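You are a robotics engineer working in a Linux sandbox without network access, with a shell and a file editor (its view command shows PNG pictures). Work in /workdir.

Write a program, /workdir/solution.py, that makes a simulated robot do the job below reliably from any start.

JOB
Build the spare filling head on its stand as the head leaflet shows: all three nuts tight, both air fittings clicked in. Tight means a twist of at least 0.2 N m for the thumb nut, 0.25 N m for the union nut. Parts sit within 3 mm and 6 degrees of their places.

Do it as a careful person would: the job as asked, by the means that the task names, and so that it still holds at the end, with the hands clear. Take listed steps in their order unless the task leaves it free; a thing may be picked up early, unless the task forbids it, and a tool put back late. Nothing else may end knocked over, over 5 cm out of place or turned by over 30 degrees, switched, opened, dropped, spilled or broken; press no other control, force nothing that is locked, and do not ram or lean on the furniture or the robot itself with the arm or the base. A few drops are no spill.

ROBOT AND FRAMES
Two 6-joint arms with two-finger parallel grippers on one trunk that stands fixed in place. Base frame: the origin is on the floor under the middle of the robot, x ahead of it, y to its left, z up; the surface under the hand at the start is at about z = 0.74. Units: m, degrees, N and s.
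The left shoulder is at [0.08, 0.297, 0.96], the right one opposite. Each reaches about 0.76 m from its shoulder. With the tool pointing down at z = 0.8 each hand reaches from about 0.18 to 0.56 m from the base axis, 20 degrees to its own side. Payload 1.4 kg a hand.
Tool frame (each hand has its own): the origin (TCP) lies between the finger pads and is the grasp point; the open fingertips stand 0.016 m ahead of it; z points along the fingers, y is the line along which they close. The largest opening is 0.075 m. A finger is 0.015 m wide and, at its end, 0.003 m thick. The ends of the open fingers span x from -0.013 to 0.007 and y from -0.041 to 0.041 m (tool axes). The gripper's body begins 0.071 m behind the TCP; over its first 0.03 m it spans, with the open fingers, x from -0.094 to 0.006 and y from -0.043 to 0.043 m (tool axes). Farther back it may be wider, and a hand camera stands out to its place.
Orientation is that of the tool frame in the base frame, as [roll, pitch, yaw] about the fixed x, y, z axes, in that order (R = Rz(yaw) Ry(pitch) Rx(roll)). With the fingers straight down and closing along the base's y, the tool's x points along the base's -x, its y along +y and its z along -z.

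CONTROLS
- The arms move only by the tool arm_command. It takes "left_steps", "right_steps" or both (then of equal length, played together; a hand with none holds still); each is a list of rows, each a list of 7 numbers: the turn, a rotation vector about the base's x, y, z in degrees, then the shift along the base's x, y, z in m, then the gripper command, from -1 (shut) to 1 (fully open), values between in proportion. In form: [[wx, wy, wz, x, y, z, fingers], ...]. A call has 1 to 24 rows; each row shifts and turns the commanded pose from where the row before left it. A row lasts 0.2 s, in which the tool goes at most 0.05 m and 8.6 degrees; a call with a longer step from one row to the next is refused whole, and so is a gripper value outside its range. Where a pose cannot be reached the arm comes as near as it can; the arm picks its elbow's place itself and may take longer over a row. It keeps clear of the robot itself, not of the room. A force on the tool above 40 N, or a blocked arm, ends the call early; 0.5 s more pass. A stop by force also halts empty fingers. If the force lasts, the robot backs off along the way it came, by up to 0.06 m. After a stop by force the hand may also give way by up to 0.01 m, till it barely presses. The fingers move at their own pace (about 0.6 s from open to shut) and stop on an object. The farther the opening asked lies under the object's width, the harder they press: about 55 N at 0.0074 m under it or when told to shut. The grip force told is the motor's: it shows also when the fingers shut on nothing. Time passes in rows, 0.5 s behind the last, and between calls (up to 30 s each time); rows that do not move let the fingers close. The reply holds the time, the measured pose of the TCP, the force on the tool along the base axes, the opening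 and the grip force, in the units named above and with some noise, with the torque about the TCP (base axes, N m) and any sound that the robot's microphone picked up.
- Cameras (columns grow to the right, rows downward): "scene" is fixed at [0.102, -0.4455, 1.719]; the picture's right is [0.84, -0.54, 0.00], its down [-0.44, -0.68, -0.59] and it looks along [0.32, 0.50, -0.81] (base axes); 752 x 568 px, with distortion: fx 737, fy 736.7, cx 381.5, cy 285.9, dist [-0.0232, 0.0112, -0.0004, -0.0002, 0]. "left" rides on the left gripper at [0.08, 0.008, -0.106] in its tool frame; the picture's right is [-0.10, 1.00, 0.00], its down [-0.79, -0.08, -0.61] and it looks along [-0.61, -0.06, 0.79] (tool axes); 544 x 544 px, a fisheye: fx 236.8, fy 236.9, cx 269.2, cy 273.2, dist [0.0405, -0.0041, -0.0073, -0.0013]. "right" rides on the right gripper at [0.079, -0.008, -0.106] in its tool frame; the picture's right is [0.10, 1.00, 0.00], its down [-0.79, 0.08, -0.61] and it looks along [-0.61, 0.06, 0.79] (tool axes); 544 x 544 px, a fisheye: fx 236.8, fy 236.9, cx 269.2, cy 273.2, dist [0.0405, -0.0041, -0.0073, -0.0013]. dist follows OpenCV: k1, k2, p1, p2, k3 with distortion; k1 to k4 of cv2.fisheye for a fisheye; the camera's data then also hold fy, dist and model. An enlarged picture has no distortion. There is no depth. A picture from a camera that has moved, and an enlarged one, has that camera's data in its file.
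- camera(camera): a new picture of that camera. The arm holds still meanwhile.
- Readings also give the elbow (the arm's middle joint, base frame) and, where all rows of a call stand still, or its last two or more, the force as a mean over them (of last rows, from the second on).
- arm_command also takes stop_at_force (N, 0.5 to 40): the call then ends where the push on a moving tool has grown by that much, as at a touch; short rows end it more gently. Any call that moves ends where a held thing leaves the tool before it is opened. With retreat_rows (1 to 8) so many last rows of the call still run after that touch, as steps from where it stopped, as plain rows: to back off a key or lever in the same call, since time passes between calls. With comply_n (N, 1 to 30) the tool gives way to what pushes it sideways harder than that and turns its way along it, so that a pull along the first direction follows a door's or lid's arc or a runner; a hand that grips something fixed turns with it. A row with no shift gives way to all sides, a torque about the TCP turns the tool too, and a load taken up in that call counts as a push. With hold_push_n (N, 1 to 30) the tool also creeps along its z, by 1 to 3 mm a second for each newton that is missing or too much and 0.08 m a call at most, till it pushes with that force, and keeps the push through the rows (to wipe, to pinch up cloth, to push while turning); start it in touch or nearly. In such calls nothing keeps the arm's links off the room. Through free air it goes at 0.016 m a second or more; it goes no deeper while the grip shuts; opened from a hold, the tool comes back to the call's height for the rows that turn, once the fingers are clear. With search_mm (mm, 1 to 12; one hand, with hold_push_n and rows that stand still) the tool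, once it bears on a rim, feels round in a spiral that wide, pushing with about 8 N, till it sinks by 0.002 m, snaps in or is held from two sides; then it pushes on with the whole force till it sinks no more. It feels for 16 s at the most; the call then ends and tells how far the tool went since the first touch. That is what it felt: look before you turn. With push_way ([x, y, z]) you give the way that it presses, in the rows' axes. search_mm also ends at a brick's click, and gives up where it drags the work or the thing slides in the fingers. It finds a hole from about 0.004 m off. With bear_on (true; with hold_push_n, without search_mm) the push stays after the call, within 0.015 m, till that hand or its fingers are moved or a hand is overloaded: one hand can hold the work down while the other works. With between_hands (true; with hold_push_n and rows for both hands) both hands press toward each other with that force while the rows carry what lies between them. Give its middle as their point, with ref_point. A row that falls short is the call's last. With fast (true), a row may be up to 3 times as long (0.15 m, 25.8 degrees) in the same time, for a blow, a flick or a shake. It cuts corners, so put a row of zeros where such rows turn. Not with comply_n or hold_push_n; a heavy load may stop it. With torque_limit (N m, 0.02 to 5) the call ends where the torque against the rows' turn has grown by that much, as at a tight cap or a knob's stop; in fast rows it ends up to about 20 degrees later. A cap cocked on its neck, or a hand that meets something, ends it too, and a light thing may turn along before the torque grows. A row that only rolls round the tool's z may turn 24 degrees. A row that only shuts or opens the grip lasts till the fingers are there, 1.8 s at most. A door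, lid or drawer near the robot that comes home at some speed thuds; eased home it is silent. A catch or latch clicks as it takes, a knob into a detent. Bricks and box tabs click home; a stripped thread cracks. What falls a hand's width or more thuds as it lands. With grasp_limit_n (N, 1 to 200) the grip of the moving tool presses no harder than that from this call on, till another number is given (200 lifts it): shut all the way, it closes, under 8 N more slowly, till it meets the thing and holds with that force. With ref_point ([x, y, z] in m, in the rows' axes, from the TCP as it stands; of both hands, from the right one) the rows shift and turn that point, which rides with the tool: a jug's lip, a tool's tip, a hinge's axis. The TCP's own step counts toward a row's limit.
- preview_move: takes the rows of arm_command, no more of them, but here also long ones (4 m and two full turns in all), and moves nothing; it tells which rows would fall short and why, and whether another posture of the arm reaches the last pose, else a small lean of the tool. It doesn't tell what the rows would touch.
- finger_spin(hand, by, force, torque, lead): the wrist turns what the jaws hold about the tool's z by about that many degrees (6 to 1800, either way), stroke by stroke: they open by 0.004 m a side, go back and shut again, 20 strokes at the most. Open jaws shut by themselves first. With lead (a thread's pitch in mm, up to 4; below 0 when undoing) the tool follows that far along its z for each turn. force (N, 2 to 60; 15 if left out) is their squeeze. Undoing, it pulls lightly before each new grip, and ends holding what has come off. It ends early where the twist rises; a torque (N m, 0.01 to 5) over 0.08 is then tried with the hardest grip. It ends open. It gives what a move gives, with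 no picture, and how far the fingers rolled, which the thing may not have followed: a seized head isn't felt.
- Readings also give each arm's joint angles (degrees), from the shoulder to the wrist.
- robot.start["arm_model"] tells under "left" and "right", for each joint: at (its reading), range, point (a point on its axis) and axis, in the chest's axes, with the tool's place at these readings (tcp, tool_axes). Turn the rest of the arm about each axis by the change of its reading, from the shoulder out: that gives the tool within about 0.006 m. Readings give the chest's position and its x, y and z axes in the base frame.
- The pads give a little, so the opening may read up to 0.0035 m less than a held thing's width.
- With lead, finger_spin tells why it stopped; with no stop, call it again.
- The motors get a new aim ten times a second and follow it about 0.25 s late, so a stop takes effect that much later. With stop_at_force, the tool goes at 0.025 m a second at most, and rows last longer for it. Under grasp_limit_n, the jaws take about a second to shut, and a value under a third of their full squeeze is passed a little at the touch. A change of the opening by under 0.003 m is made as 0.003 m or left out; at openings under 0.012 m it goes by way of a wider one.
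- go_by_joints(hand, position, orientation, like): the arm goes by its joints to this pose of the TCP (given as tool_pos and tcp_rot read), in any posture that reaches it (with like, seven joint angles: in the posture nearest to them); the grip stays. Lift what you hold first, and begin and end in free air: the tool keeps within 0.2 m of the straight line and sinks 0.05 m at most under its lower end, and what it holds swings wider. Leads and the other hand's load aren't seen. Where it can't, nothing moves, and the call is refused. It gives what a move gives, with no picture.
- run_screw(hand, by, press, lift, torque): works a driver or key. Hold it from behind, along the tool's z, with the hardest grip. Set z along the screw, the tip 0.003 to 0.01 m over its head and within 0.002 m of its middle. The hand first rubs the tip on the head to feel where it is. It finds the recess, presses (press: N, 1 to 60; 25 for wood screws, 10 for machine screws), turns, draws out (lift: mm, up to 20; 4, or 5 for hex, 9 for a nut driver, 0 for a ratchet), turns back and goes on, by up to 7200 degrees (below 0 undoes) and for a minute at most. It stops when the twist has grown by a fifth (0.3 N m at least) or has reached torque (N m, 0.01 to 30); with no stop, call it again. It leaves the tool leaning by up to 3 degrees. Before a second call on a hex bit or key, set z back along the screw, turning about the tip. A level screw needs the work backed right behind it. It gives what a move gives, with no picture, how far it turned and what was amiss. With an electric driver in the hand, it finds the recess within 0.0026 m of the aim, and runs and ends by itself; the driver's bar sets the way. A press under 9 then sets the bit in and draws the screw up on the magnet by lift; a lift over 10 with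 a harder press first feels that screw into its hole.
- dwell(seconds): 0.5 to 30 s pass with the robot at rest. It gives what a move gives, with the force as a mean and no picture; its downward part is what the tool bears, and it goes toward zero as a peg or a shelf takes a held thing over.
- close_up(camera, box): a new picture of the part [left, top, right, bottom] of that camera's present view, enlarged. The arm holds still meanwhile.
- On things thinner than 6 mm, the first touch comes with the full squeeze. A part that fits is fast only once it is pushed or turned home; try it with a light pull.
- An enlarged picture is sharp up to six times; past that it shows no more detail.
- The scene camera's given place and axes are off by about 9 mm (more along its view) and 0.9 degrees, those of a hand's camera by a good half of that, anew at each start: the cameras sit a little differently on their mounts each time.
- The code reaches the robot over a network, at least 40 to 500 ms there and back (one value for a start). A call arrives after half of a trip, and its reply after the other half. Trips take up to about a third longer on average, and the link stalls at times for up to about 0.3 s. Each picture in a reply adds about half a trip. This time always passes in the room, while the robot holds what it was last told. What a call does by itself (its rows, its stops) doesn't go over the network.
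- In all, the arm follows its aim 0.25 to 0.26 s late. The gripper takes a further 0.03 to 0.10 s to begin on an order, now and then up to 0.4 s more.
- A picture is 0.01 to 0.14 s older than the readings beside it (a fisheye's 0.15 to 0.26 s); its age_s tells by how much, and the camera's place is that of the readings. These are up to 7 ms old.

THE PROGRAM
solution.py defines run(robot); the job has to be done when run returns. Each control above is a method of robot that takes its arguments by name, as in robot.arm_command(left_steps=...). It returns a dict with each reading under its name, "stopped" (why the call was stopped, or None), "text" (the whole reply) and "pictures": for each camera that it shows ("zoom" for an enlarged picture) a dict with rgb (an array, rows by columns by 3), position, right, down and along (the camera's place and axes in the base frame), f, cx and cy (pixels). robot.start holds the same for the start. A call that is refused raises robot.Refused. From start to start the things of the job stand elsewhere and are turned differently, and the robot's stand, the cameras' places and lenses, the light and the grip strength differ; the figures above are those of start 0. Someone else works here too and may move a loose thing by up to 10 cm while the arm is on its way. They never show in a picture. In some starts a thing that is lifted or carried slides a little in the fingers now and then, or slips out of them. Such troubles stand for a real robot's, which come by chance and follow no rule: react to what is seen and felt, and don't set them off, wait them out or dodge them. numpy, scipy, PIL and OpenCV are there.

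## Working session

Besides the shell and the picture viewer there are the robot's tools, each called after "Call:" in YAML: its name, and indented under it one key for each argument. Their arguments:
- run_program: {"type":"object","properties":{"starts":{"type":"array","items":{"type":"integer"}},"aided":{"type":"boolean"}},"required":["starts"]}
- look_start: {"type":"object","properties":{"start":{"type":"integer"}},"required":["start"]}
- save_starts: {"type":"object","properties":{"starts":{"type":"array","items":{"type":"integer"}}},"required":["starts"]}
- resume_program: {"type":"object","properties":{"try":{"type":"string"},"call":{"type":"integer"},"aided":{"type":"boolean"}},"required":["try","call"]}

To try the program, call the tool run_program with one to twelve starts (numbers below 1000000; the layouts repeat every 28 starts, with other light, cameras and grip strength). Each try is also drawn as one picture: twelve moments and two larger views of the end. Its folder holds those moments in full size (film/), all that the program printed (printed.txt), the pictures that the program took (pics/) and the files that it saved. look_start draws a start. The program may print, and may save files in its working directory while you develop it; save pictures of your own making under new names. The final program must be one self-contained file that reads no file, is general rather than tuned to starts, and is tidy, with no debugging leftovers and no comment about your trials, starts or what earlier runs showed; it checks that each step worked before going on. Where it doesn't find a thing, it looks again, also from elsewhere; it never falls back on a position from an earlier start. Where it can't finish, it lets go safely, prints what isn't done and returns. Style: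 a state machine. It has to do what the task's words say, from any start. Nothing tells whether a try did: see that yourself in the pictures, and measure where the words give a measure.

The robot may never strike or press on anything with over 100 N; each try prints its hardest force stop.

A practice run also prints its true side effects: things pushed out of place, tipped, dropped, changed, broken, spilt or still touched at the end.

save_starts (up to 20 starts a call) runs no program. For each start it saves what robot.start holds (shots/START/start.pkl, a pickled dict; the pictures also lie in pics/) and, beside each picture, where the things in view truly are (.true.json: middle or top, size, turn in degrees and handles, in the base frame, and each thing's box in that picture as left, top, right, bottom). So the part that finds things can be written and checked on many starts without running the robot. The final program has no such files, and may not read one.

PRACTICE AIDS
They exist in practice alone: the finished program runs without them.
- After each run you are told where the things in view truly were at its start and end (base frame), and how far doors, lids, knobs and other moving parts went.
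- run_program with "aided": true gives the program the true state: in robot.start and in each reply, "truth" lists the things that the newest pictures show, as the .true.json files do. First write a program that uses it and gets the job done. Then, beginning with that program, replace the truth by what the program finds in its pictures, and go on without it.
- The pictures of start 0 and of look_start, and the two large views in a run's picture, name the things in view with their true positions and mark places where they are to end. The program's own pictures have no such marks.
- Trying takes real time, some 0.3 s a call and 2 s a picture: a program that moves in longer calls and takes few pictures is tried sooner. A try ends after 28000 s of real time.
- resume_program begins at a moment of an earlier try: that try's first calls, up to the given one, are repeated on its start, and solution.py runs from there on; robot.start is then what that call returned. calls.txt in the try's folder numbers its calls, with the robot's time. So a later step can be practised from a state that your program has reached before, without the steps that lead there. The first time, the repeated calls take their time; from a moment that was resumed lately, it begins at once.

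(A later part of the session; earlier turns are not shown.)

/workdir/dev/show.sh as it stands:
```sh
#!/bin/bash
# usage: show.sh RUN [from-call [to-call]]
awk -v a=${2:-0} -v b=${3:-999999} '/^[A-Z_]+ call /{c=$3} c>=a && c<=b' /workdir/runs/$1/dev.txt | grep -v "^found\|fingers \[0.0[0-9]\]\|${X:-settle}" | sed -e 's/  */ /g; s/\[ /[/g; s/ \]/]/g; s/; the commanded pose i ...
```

```bash
cd /workdir && cat dev/s.sh dev/ov.sh; for r in 029_start10 029_start4 029_start1 029_start2; do echo == $r; awk '/^REACH.*gasket/{f=1} /^REACH.*spring|^RECOVER/{if(f)exit} f' runs/$r/dev.txt | cut -c1-250; done
```

```text
#!/bin/bash
/workdir/dev/show.sh "$@" | grep -v "^ reg\|^ found\|^CHOOSE call\|^RELEASE call\|^CHECK call\|^CARRY call\|^GRASP call\| stroke \|fingers \[0. [0-9][0-9]\.[0-9]\]" | sed -E 's/ [lrs][^ ]* 0\.[0-9]+ [0-9.]+(\|[lrs][^ ]* 0\.[0-9]+ [0-9.]+)*//; s/ F \[[^]]*, ([-0-9.]+)\]/ F \1/'
#!/bin/bash
# usage: ov.sh RUN n1 n2 ... -> dev/o.png
python - "$@" <<'P'
import sys,cv2,numpy as np
ims=[]
run=None
for a in sys.argv[1:]:
    if '_' in a: run=a
    else: ims.append(cv2.imread('/workdir/runs/%s/ov/%03d.jpg'%(run,int(a))))
rows=[[]]
for im in ims:
    if sum(i.shape[1] for i in rows[-1])+im.shape[1]>1340: rows.append([])
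    rows[-1].append(im)
rows=[np.hstack(r) for r in rows]; w=max(r.shape[1] for r in rows)
cv2.imwrite('/workdir/dev/o.png',np.vstack([np.pad(r,((0,0),(0,w-r.shape[1]),(0,0))) for r in rows]))
P
== 029_start10
REACH call 685 t 1277.0 cpu 79 valve gasket right final cost 1.3 tilt 30
  eye_on #57 True sup 0.57 0.86/439 [0.12 0.67 0.36] [ 0.38 -0.17  0.  ] true-est [ 0.3 -1.1 -0.9] tilt 0 yaw -90 foot 8
GRASP call 689 t 1281.4 cpu 80
   settle right True [ 0.13 -0.75 -1.89] -> [-0.13 -1.22 -0.47] [-0.23  0.01 -0.2 ] 1.0s
  eye_on #58 True sup 0.58 0.84/402 [-0.06  0.49 -0.44] [-0.12  0.28  0.  ] true-est [ 0.3 -1.6 -0.4] tilt 0 yaw -90 foot 8
   settle right True [-0.16 -0.72 -0.79] -> [-0.16 -0.72 -0.79] [-0.35  0.29 -0.19] 0.0s
   fingers [  0 200] 2.4 51.8
CARRY call 695 t 1291.7 cpu 80
INSERT call 699 t 1308.3 cpu 81
  measure #59 l 0.53/1354 0.9mm 0.1°|r 0.60/1186 2.1mm 0.3°|s 0.60/1793 3.3mm 0.2° sup 0.56 0.78/685 moved [ 2.    0.85 -0.18] [ 0.   -0.14 -0.12] off [ 5.7   2.61 22.19] [ 0.04 -0.34  0.  ] true-est [ 0.4 -0.7  0.3] tilt 0 yaw -58 foot 146
   settle right True [-0.32 -0.52  0.61] -> [ 0.15 -0.24  0.43] [ 0.24 -0.21 -0.08] 2.1s
  measure #60 l 0.55/1389 1.0mm 0.2°|r 0.62/1226 0.8mm 0.2°|s 0.61/1808 3.5mm 0.2° sup 0.59 0.80/707 moved [-2.3  -1.49 -0.2 ] [-0.19 -0.05  0.02] off [-2.81 -0.67 16.33] [-0.43  0.16 -0.  ] true-est [ 0.8 -0.4  0.2] tilt 1 yaw -58 foot 140
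   settle right True [2.41 1.3  0.62] -> [-0.09  0.34  0.34] [-0.19  0.95 -0.1 ] 8.0s
  measure #61 l 0.54/1383 0.8mm 0.2°|r 0.63/1226 0.6mm 0.2°|s 0.61/1796 3.6mm 0.2° sup 0.57 0.77/709 moved [1.03 0.78 0.18] [-0.01  0.08 -0.02] off [ 0.72  1.07 16.79] [ 0.18 -0.87 -0.  ] true-est [ 0.4 -0.1  0.7] tilt 1 yaw -58 foot 141
   settle right True [-1.12 -0.44  0.16] -> [-0.31 -0.14  0.22] [-0.01  0.63  0.05] 3.0s
  measure #62 l 0.53/1390 0.6mm 0.2°|r 0.62/1224 0.7mm 0.2°|s 0.60/1802 3.5mm 0.2° sup 0.58 0.79/717 moved [ 0.12 -0.07  0.2 ] [ 0.    0.04 -0.  ] off [ 0.03  0.7  16.92] [ 0.01 -0.58 -0.  ] true-est [ 1.  -0.8  0.6] tilt 1 yaw -58 foot 141
   press [1] [0.] F [-0.9, -0.4, 2.7] off [ 0.66 -0.11 10.66] [-0.55 -1.04  0.  ] true-est [ 0.4 -1.   0.8] tilt 1 yaw -58 foot 135
RELEASE call 725 t 1336.1 cpu 86
   fingers [0.01] 14.6 0.1
CHECK call 728 t 1340.5 cpu 86
CHECK: the valve gasket is 4.6 mm and 11 degrees off
  checked #63 valve gasket sup 0.63 0.96/568 off [-0.26  0.15  4.6 ] [ 4.45  9.83 -0.  ] true-est [-0.1 -0.  -0.1] tilt 11 yaw -57 foot 122
CHOOSE call 731 t 1340.5 cpu 87
REACH call 731 t 1340.5 cpu 88 valve gasket left final cost 4.1T tilt 30
  eye_on #64 True sup 0.60 0.80/248 [1.9  1.72 2.49] [-0.28  0.16  0.84] true-est [-2.  -1.7 -2.5] tilt 11 yaw -57 foot 122
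GRASP call 737 t 1355.8 cpu 89
   settle left True [ 0.94  3.37 -8.89] -> [ 0.51 -0.39 -1.35] [-0.08  0.7  -0.44] 3.8s
   settle left True [  0.51  -0.39 -13.35] -> [-0.57 -0.08 -0.7 ] [-0.39  0.    0.06] 8.3s
   settle left True [1.67 1.   2.39] -> [ 0.06  0.11 -0.36] [-0.15  0.06  0.05] 1.1s
  eye_on #65 True sup 0.71 1.00/239 [-2.48 -0.65 -2.88] [-0.46  0.21  0.1 ] true-est [ 0.5 -1.1  0.3] tilt 11 yaw -57 foot 122
   settle left False [-2.41 -0.5  -3.26] -> [-0.81  0.6  -9.67] [-0.1   0.25  0.01] 8.6s
   fingers [  0 200] 0.0 40.4
GRASP: the fingers are 0 mm apart on the valve gasket
== 029_start4
REACH call 761 t 1319.9 cpu 119 valve gasket left final cost 1.0 tilt 20
  eye_on #56 True sup 0.57 0.89/434 [ 0.21 -1.27  1.77] [-0.06 -1.82 -0.12] true-est [-0.8  0.4 -2.3] tilt 0 yaw -90 foot 8
GRASP call 767 t 1335.0 cpu 120
   settle left True [-2.15 -0.53 -3.03] -> [ 0.08 -0.58  0.06] [-0.4   0.59 -0.11] 2.1s
  eye_on #57 True sup 0.57 0.86/398 [-0.46  0.69  0.06] [-0.32  0.87 -0.01] true-est [-0.3 -0.3 -2.3] tilt 0 yaw -90 foot 8
   settle left True [-0.3   0.14  0.17] -> [ 0.2  -0.33 -0.83] [-0.06  0.02 -0.19] 3.3s
   fingers [  0 200] 2.7 57.1
CARRY call 776 t 1348.5 cpu 120
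INSERT call 777 t 1353.0 cpu 120
  measure #58 l 0.56/1309 1.9mm 0.2°|r 0.51/1638 3.1mm 0.2°|s 0.63/1691 1.7mm 0.7° sup 0.54 0.78/791 moved [ 1.69 -0.93  1.09] [ 0.46 -0.88 -1.66] off [ 5.47 -1.46 21.21] [ 0.2 -1.4 -0. ] true-est [ 0.7 -1.2 -0.7] tilt 0 yaw -25 foot 145
   settle left True [-5.26  2.39 -4.3 ] -> [-0.29 -0.    1.04] [-0.17 -0.15 -0.26] 8.1s
  measure #59 l 0.55/1287 0.6mm 0.2°|r 0.49/1741 1.8mm 0.2°|s 0.64/1716 1.8mm 0.7° sup 0.56 0.78/770 moved [-2.02  0.15  0.12] [0.22 0.37 0.03] off [-1.53  1.1  15.98] [0.38 0.52 0.  ] true-est [ 0.6 -0.7 -0.5] tilt 1 yaw -25 foot 139
   settle left True [ 1.76 -0.1   0.91] -> [0.13 0.57 0.85] [-0.19 -0.08  0.18] 5.1s
  measure #60 l 0.55/1288 0.4mm 0.2°|r 0.49/1757 1.7mm 0.2°|s 0.64/1710 1.7mm 0.7° sup 0.56 0.78/776 moved [ 0.2  -0.09 -0.24] [-0.55 -0.2  -0.02] off [ 0.31  0.32 15.8 ] [-0.37 -0.13 -0.  ] true-est [ 0.8 -1.  -0.3] tilt 1 yaw -25 foot 139
   press [1] [0.] F [-4.0, 1.5, 1.1] off [ 0.45 -1.16 10.42] [-1.13 -0.03 -0.  ] true-est [ 0.6 -0.5  1.1] tilt 1 yaw -25 foot 134
RELEASE call 799 t 1378.1 cpu 124
   fingers [0.01] 14.4 0.1
CHECK call 802 t 1382.3 cpu 124
CHECK: the valve gasket is 3.3 mm and 9 degrees off
  checked #61 valve gasket sup 0.45 0.69/512 off [0.38 0.73 3.18] [ 7.95 -3.72 -0.  ] true-est [ 0.8 -1.   1.3] tilt 11 yaw -25 foot 123
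CHOOSE call 805 t 1382.3 cpu 125
REACH call 805 t 1382.3 cpu 142 valve gasket left final cost 7.7T tilt 10
  eye_on #62 True sup 0.57 0.85/322 [ 0.05 -1.43  3.45] [1.4  0.97 3.25] true-est [ 0.8  0.4 -2.1] tilt 11 yaw -25 foot 123
GRASP call 809 t 1404.9 cpu 143
   settle left True [-0.19 -0.28  0.15] -> [-0.35 -0.22 -2.2 ] [-0.38  0.07  0.27] 4.6s
   settle left True [ -0.35  -0.22 -14.2 ] -> [ 0.57  0.61 -1.32] [ 0.24 -0.15 -0.13] 6.3s
   settle left True [-0.51 -1.18 -2.72] -> [-0.41 -0.3  -0.03] [ 0.06 -0.14 -0.04] 1.0s
  eye_on #63 True sup 0.60 0.84/156 [-0.22  1.62 -6.32] [-0.15  0.38  0.07] true-est [ 1.  -1.2 -0.8] tilt 0 yaw -25 foot 124
   settle left False [-0.59  1.35 -6.5 ] -> [ 0.54  0.91 -6.06] [-0.11 -0.03 -0.19] 9.7s
   fingers [  0 200] 0.0 43.4
GRASP: the fingers are 0 mm apart on the valve gasket
== 029_start1
REACH call 735 t 1253.2 cpu 99 valve gasket left final cost 1.3 tilt 30
  eye_on #60 True sup 0.55 0.82/440 [1.18 0.43 1.71] [-0.34 -0.83 -0.05] true-est [-0.3 -0.2 -2.2] tilt 0 yaw -88 foot 8
GRASP call 741 t 1267.2 cpu 100
   settle left True [-2.18  0.27 -3.72] -> [0.82 0.28 0.76] [-0.32  0.39  0.08] 1.0s
  eye_on #61 True sup 0.60 0.89/396 [ 0.53 -0.97  0.4 ] [ 0.22 -0.19  0.  ] true-est [-0.8  0.8 -2.6] tilt 0 yaw -88 foot 8
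   settle left True [ 1.33 -0.72  1.09] -> [-0.01  0.23  0.36] [0.16 0.56 0.25] 1.4s
   fingers [  0 200] 2.6 55.9
CARRY call 748 t 1277.1 cpu 100
INSERT call 749 t 1281.4 cpu 100
  measure #62 l 0.51/1508 1.5mm 0.5°|r 0.58/1131 1.8mm 0.3°|s 0.52/1565 0.8mm 0.7° sup 0.53 0.83/723 moved [ 0.9  -0.85  1.05] [-0.43  0.15 -0.04] off [ 3.01 -2.25 22.19] [-0.65  0.06 -0.  ] true-est [-0.2 -1.4 -0.7] tilt 1 yaw -42 foot 145
   settle left True [-2.58  2.98 -5.26] -> [ 0.11 -0.15 -0.39] [ 0.12  0.59 -0.13] 6.5s
  measure #63 l 0.51/1495 1.3mm 0.4°|r 0.59/1094 1.6mm 0.3°|s 0.51/1586 0.5mm 0.7° sup 0.52 0.78/700 moved [-0.43  0.   -0.36] [-0.04 -0.01  0.  ] off [-0.1   0.88 16.96] [-0.15 -0.59 -0.  ] true-est [-0.1 -1.5 -0.5] tilt 0 yaw -42 foot 140
   press [1] [0.] F [-3.2, 1.7, 1.8] off [-0.41 -0.32 11.15] [-0.81 -0.21  0.  ] true-est [ 0.2 -0.4  0.3] tilt 1 yaw -42 foot 135
RELEASE call 763 t 1299.9 cpu 102
   fingers [0.01] 14.6 0.2
CHECK call 766 t 1303.8 cpu 103
CHECK: the valve gasket is 3.6 mm and 8 degrees off
  checked #64 valve gasket sup 0.40 0.64/613 off [ 0.66 -0.22  3.49] [-1.56 -8.15 -0.  ] true-est [ 0.5 -0.5  2. ] tilt 13 yaw -41 foot 122
CHOOSE call 769 t 1303.8 cpu 104
REACH call 769 t 1303.8 cpu 120 valve gasket left final cost 7.6T tilt 20
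  eye_on #65 True sup 0.47 0.76/219 [-1.81  3.23 -2.66] [0.44 0.16 0.91] true-est [ 2.3 -3.7  4.7] tilt 13 yaw -41 foot 122
GRASP call 773 t 1325.0 cpu 121
   settle left True [-4.58  6.21 -8.18] -> [-0.53 -0.52 -0.18] [-0.43  0.46 -0.56] 3.3s
   settle left True [ -0.53  -0.52 -12.18] -> [-0.06  0.01  0.19] [-0.35  0.11  0.23] 1.8s
   settle left False [-0.2  -0.65 -3.56] -> [ 0.08  0.56 -3.55] [-0.53  0.38 -0.06] 8.3s
  eye_on blind
   settle left False [ 0.08  0.56 -3.55] -> [ 0.32 -0.09 -3.48] [-0.63  0.44 -0.13] 8.0s
   fingers [  0 200] 4.4 56.6
CARRY call 795 t 1352.1 cpu 122
INSERT call 796 t 1355.4 cpu 122
  measure #66 l 0.46/1564 1.4mm 0.7°|r 0.50/1053 1.6mm 0.3°|s 0.42/1871 0.2mm 0.7° sup 0.63 0.89/522 moved [ 2.67 -3.05 -8.71] [ 0.1  -0.36 -0.24] off [ 0.88 -0.71 -0.26] [-0.24 -0.15  0.  ] true-est [-0.1 -1.  -0.2] tilt 0 yaw -46 foot 124
RELEASE call 800 t 1358.2 cpu 123
   fingers [0.01] 14.3 0.1
CHECK call 803 t 1362.3 cpu 123
  checked #67 valve gasket sup 0.69 0.99/527 off [-0.06  0.33 -0.13] [-0.23 -0.14 -0.  ] true-est [-0.1 -1.  -0.4] tilt 0 yaw -46 foot 124
CHOOSE call 806 t 1362.3 cpu 124
== 029_start2
REACH call 819 t 1426.7 cpu 118 valve gasket right final cost 1.1 tilt 30
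  eye_on #63 True sup 0.55 0.85/312 [-1.76  0.95  0.58] [ 0.73 -0.29 -0.02] true-est [ 1.2 -1.1 -1.1] tilt 0 yaw -94 foot 8
GRASP call 823 t 1430.7 cpu 119
   settle right True [ 1.29  0.54 -1.56] -> [-0.64  0.12  0.87] [ 0.15 -0.53 -0.04] 2.0s
  eye_on #64 True sup 0.57 0.78/399 [ 0.42  0.45 -0.12] [-0.49  0.23  0.  ] true-est [ 0.7 -1.5 -1. ] tilt 0 yaw -94 foot 8
   settle right True [-0.2   0.62  0.92] -> [-0.2   0.62  0.92] [-0.34 -0.3  -0.03] 0.0s
   fingers [  0 200] 2.7 56.9
CARRY call 830 t 1441.8 cpu 119
INSERT call 834 t 1456.0 cpu 119
  measure #65 l 0.50/1330 1.8mm 0.2°|r 0.54/1107 0.7mm 0.3°|s 0.56/1889 1.1mm 0.2° sup 0.56 0.78/648 moved [ 1.24 -1.43  0.32] [ 0.66 -0.22 -0.31] off [ 1.83 -0.78 29.38] [ 0.91  0.38 -0.  ] true-est [ 0.6 -0.7  0.1] tilt 0 yaw -94 foot 153
   settle right True [-1.17  1.44 -1.67] -> [ 0.06  0.11 -0.3 ] [-0.03 -0.48 -0.12] 7.2s
  measure #66 l 0.49/1456 1.6mm 0.2°|r 0.51/1387 0.6mm 0.3°|s 0.55/1900 0.5mm 0.2° sup 0.58 0.77/660 moved [-0.43 -0.34  0.2 ] [-0.15 -0.17  0.02] off [-0.84  0.07 17.47] [-0.12  0.31  0.  ] true-est [ 0.2 -0.6  0. ] tilt 1 yaw -93 foot 141
   settle right True [ 0.43  0.54 -0.52] -> [ 0.1   0.06 -0.76] [-0.06 -0.2   0.09] 2.7s
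  measure #67 l 0.49/1444 1.5mm 0.2°|r 0.51/1390 0.5mm 0.3°|s 0.55/1902 0.5mm 0.2° sup 0.59 0.79/652 moved [ 0.    0.1  -0.01] [ 0.09 -0.07 -0.01] off [-0.51  0.65 17.7 ] [ 0.15  0.13 -0.  ] true-est [ 0.9 -1.1 -0.2] tilt 0 yaw -93 foot 141
   press [1] [0.] F [-2.5, -1.7, 3.2] off [ 0.42 -0.12 10.38] [-0.59 -0.34  0.  ] true-est [ 1.  -1.4  0.1] tilt 1 yaw -94 foot 134
RELEASE call 856 t 1480.8 cpu 123
   fingers [0.01] 14.6 0.0
CHECK call 859 t 1485.1 cpu 123
CHECK: the valve gasket is 6.2 mm and 16 degrees off
  checked #68 valve gasket sup 0.47 0.70/771 off [ 0.21 -0.03  6.22] [-11.94 -11.     0.  ] true-est [ 0.7 -1.   0.4] tilt 16 yaw -92 foot 121
CHOOSE call 862 t 1485.1 cpu 125
REACH call 862 t 1485.1 cpu 134 valve gasket left final cost 8.8T tilt 45
  eye_on #69 True sup 0.67 0.96/206 [ 0.82  0.61 -0.94] [ 0.08  0.27 -0.59] true-est [-0.1 -1.6  1.3] tilt 16 yaw -92 foot 121
GRASP call 868 t 1509.3 cpu 135
   settle left True [  2.45  -0.75 -19.38] -> [-0.54 -0.49 -1.27] [-0.65  0.01 -0.14] 7.5s
   settle left True [ -0.54  -0.49 -13.27] -> [ 0.17  0.2  -0.85] [-0.57 -0.01 -0.15] 3.1s
   settle left False [-0.44 -1.56 -2.46] -> [ 0.01 -1.29 -2.47] [-0.56  0.09 -0.2 ] 8.3s
  eye_on #70 True sup 0.71 0.87/223 [-1.51  0.85 -0.27] [ 0.87  1.42 -0.14] true-est [ 1.4 -2.4  0.6] tilt 14 yaw -93 foot 121
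   settle left False [-1.26 -0.64 -3.25] -> [-1.12 -0.96 -3.19] [-0.51  0.4  -0.06] 8.6s
   fingers [  0 200] 1.5 57.3
   !! 896 {'stopped': 'stopped in row 5 (left hand): the held thing left the tool; the commanded pose is now the measured one'}
GRASP: the left arm stopped in row 5 (left hand): the held thing left the tool; the commanded pose is now the measured one
```

```bash
cd /workdir && dev/ov.sh 029_start10 62 63 029_start4 61 029_start2 68
```

```text
(no output)
```

View /workdir/dev/o.png

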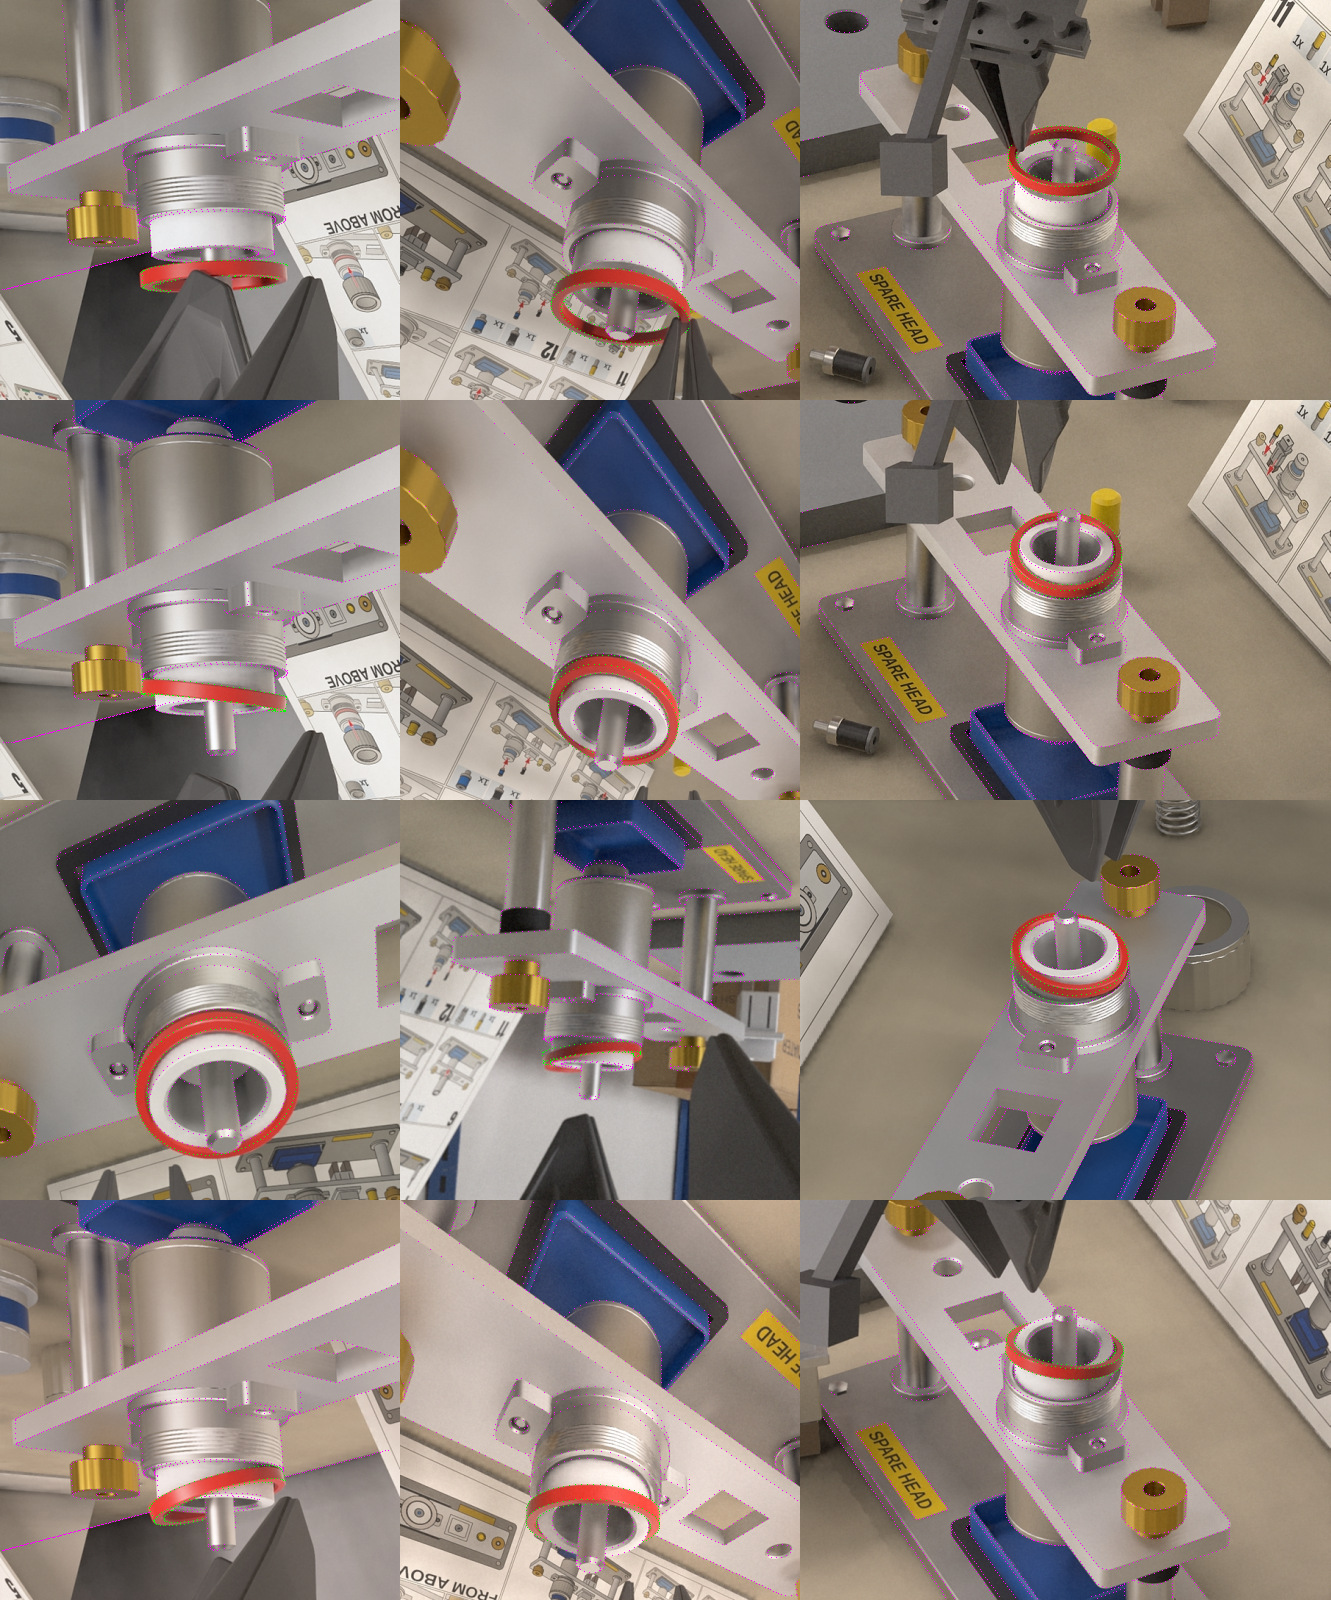

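```bash
cd /workdir && for r in runs/028_start* runs/029_start{7,11,15,16} runs/027* runs/026*; do echo == $r; awk '/^REACH.*gasket/{f=1} /^REACH.*spring|^RECOVER/{if(f)exit} f' $r/dev.txt | grep "REACH\|press\|fingers\|checked" | cut -c1-170 | tail -6; done
```

```text
== runs/028_start10
REACH call 722 t 1269.5 cpu 94 valve gasket right final cost 1.4 tilt 30
   fingers [  0 200] 2.7 51.8
   press [1] [0.] F [-1.3, -0.5, 1.6] off [ 0.22 -0.26 10.28] [-0.68 -0.31  0.  ] true-est [ 0.3 -1.   0.2] tilt 1 yaw -70 foot 134
   fingers [0.01] 14.6 0.0
  checked #63 valve gasket sup 0.64 0.94/525 off [-0.17  0.38 -0.5 ] [-0.23  0.03 -0.  ] true-est [ 0.7 -0.7  0. ] tilt 0 yaw -71 foot 124
== runs/028_start12
REACH call 814 t 1428.0 cpu 135 valve gasket left final cost 0.8 tilt 20
   fingers [  0 200] 3.1 51.0
   press [1] [0.] F [-2.9, 0.6, 1.8] off [-0.1  -0.38 10.18] [-1.27  0.31  0.  ] true-est [ 1.3 -0.4  0.3] tilt 1 yaw -39 foot 134
   fingers [0.01] 13.9 0.0
  checked #70 valve gasket sup 0.69 0.97/355 off [ 0.32 -0.08 -0.68] [-0.07 -0.32  0.  ] true-est [ 1.  -0.6  0.2] tilt 0 yaw -39 foot 124
== runs/028_start15
REACH call 831 t 1320.9 cpu 113 valve gasket right final cost 1.5 tilt 30
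   fingers [  0 200] 2.9 53.0
   press [1] [0.] F [-0.9, -0.6, 2.4] off [ 0.3  -0.45  9.9 ] [-0.9  -1.27  0.  ] true-est [ 0.1 -0.   0.6] tilt 1 yaw -61 foot 134
   fingers [0.01] 14.7 0.0
  checked #73 valve gasket sup 0.64 0.91/501 off [-0.21 -0.34 -0.25] [ 0.08 -0.26 -0.  ] true-est [ 0.5 -0.1 -0.3] tilt 0 yaw -62 foot 124
== runs/028_start18
  checked #72 valve gasket sup 0.55 0.74/684 off [-0.21 -0.04  6.62] [-8.41 11.38  0.  ] true-est [ 0.3 -0.3 -1. ] tilt 14 yaw -28 foot 122
REACH call 859 t 1490.4 cpu 155 valve gasket left final cost 7.5T tilt 30
   fingers [  0 200] 2.3 50.8
   press [1] [0.] F [-1.9, 0.9, 1.0] off [-0.83 -0.28  9.95] [-0.87  0.51 -0.  ] true-est [0.3 0.3 0.6] tilt 1 yaw -44 foot 134
   fingers [0.01] 14.3 0.0
  checked #78 valve gasket sup 0.64 0.91/563 off [-0.63 -1.38  0.21] [-0.11 -0.03 -0.  ] true-est [ 0.2 -0.6 -0.7] tilt 0 yaw -44 foot 124
== runs/028_start19
REACH call 834 t 1352.4 cpu 110 valve gasket left final cost 1.3 tilt 35
   fingers [  0 200] 2.7 57.8
   press [1] [0.] F [-0.1, 0.2, 3.1] off [-0.25 -0.4  10.7 ] [-0.03  0.26  0.  ] true-est [ 0.8 -0.4  0.8] tilt 1 yaw -39 foot 136
   fingers [0.01] 14.7 0.0
  checked #74 valve gasket sup 0.61 0.87/538 off [ 0.16 -0.19 -0.15] [ 0.49 -0.08  0.  ] true-est [ 0.4 -0.6 -0.4] tilt 0 yaw -39 foot 124
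== runs/028_start2
== runs/028_start3
REACH call 709 t 1306.8 cpu 102 valve gasket left final cost 1.1 tilt 20
   fingers [  0 200] 3.4 55.3
   press [1] [0.] F [-0.9, 0.3, 2.0] off [ 0.16 -0.22 10.88] [-1.17 -0.22  0.  ] true-est [0.5 0.2 0.6] tilt 2 yaw -14 foot 135
   fingers [0.01] 14.1 0.1
  checked #64 valve gasket sup 0.65 0.92/569 off [ 0.46 -0.14 -0.47] [ 0.1  -0.39 -0.  ] true-est [ 0.2  0.2 -0. ] tilt 0 yaw -15 foot 124
== runs/028_start5
REACH call 1086 t 1771.1 cpu 260 valve gasket left final cost 1.1 tilt 20
   fingers [  0 200] 2.5 58.6
   press [1] [0.] F [-3.6, 2.2, 1.2] off [-0.44 -0.49  9.82] [-0.   -0.05  0.  ] true-est [ 1.3 -0.   0.7] tilt 1 yaw -39 foot 134
   fingers [0.01] 14.5 0.0
  checked #78 valve gasket sup 0.64 0.92/558 off [-0.1  -0.4  -0.32] [-0.01 -0.07  0.  ] true-est [ 0.9 -0.1 -0.2] tilt 0 yaw -39 foot 124
== runs/029_start7
REACH call 814 t 1419.2 cpu 106 valve gasket left final cost 0.9 tilt 30
   fingers [  0 200] 2.6 54.2
   press [1] [0.] F [-2.1, 1.4, 2.2] off [-0.29  0.12  9.7 ] [-0.84  0.27  0.  ] true-est [ 0.4 -0.4  0.8] tilt 1 yaw -39 foot 134
   fingers [0.01] 14.6 0.2
  checked #75 valve gasket sup 0.59 0.84/317 off [-0.24 -0.01 -0.53] [ 0.06 -0.14  0.  ] true-est [ 0.4 -0.3  0. ] tilt 0 yaw -39 foot 124
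== runs/029_start11
REACH call 911 t 1627.8 cpu 149 valve gasket left final cost 1.0 tilt 20
   fingers [  0 200] 2.6 54.4
   press [1] [0.] F [-1.0, 1.1, 3.1] off [-0.47 -0.26 10.23] [-1.57  0.09 -0.  ] true-est [ 1.2 -1.2  1.3] tilt 2 yaw -13 foot 134
   fingers [0.01] 14.6 0.0
  checked #86 valve gasket sup 0.72 0.98/210 off [-0.06  0.31 -0.37] [-0.38 -0.19 -0.  ] true-est [ 0.8 -0.7 -0.1] tilt 0 yaw -14 foot 124
== runs/029_start15
REACH call 801 t 1329.3 cpu 97 valve gasket right final cost 1.4 tilt 30
   fingers [  0 200] 2.7 53.3
   press [1] [0.] F [-2.6, -3.7, 1.2] off [-0.01 -0.4  10.19] [-0.98 -0.03  0.  ] true-est [ 0.7 -0.5  1.3] tilt 1 yaw -74 foot 135
   fingers [0.01] 14.5 0.1
  checked #72 valve gasket sup 0.69 0.99/578 off [-0.25  0.37 -0.5 ] [-0.34  0.3   0.  ] true-est [-0.1 -0.2 -0. ] tilt 0 yaw -75 foot 124
== runs/029_start16
REACH call 848 t 1469.7 cpu 127 valve gasket left final cost 1.4 tilt 35
   fingers [  0 200] 2.8 57.7
   press [1] [0.] F [-1.2, 0.3, 2.6] off [-0.1  -0.3   9.59] [-1.04  0.18 -0.  ] true-est [ 0.9 -0.7  0.9] tilt 1 yaw -53 foot 133
   fingers [0.01] 14.4 0.1
  checked #80 valve gasket sup 0.64 0.93/454 off [-0.23 -0.49  0.12] [-0.04  0.04 -0.  ] true-est [ 1.  -0.5 -0.6] tilt 0 yaw -53 foot 124
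== runs/027_start0
REACH call 848 t 1317.7 cpu 2 valve gasket left final cost 1.2 tilt 30
   fingers [  0 200] 2.8 55.9
   press [1] [0.] F [-3.3, 3.6, 1.6] off [-0.04 -0.16 10.75] [-0.97 -0.18 -0.  ] true-est [ 0.8 -0.6  0.7] tilt 1 yaw -10 foot 135
   fingers [0.01] 14.7 0.0
  checked #7 valve gasket sup 0.74 0.98/410 off [-0.23  1.05 -0.51] [-0.78  0.01 -0.  ] true-est [1.  0.2 0. ] tilt 0 yaw -9 foot 124
== runs/026_start0
REACH call 131 t 170.9 cpu 23 valve gasket right stage [ 291. -156.    9.] cost 0.0 tilt 21
   fingers [0 8] 39.2 5.9
   fingers [0.06] 61.2 0.2
REACH call 148 t 192.2 cpu 25 valve gasket right stage [ 288. -155.    8.] cost 0.1 tilt 18
   fingers [ 0 20] 41.3 16.2
   fingers [0.06] 61.2 0.1
== runs/026_start7
REACH call 173 t 272.4 cpu 32 valve gasket right stage [ 291. -159.    9.] cost 1.3 tilt 10
   fingers [0 5] 10.6 2.7
   fingers [0.02] 15.0 0.1
REACH call 192 t 305.8 cpu 34 valve gasket right stage [ 289. -159.    9.] cost 1.1 tilt 21
   fingers [  0 200] 4.3 53.4
   fingers [0.02] 15.2 0.0
```

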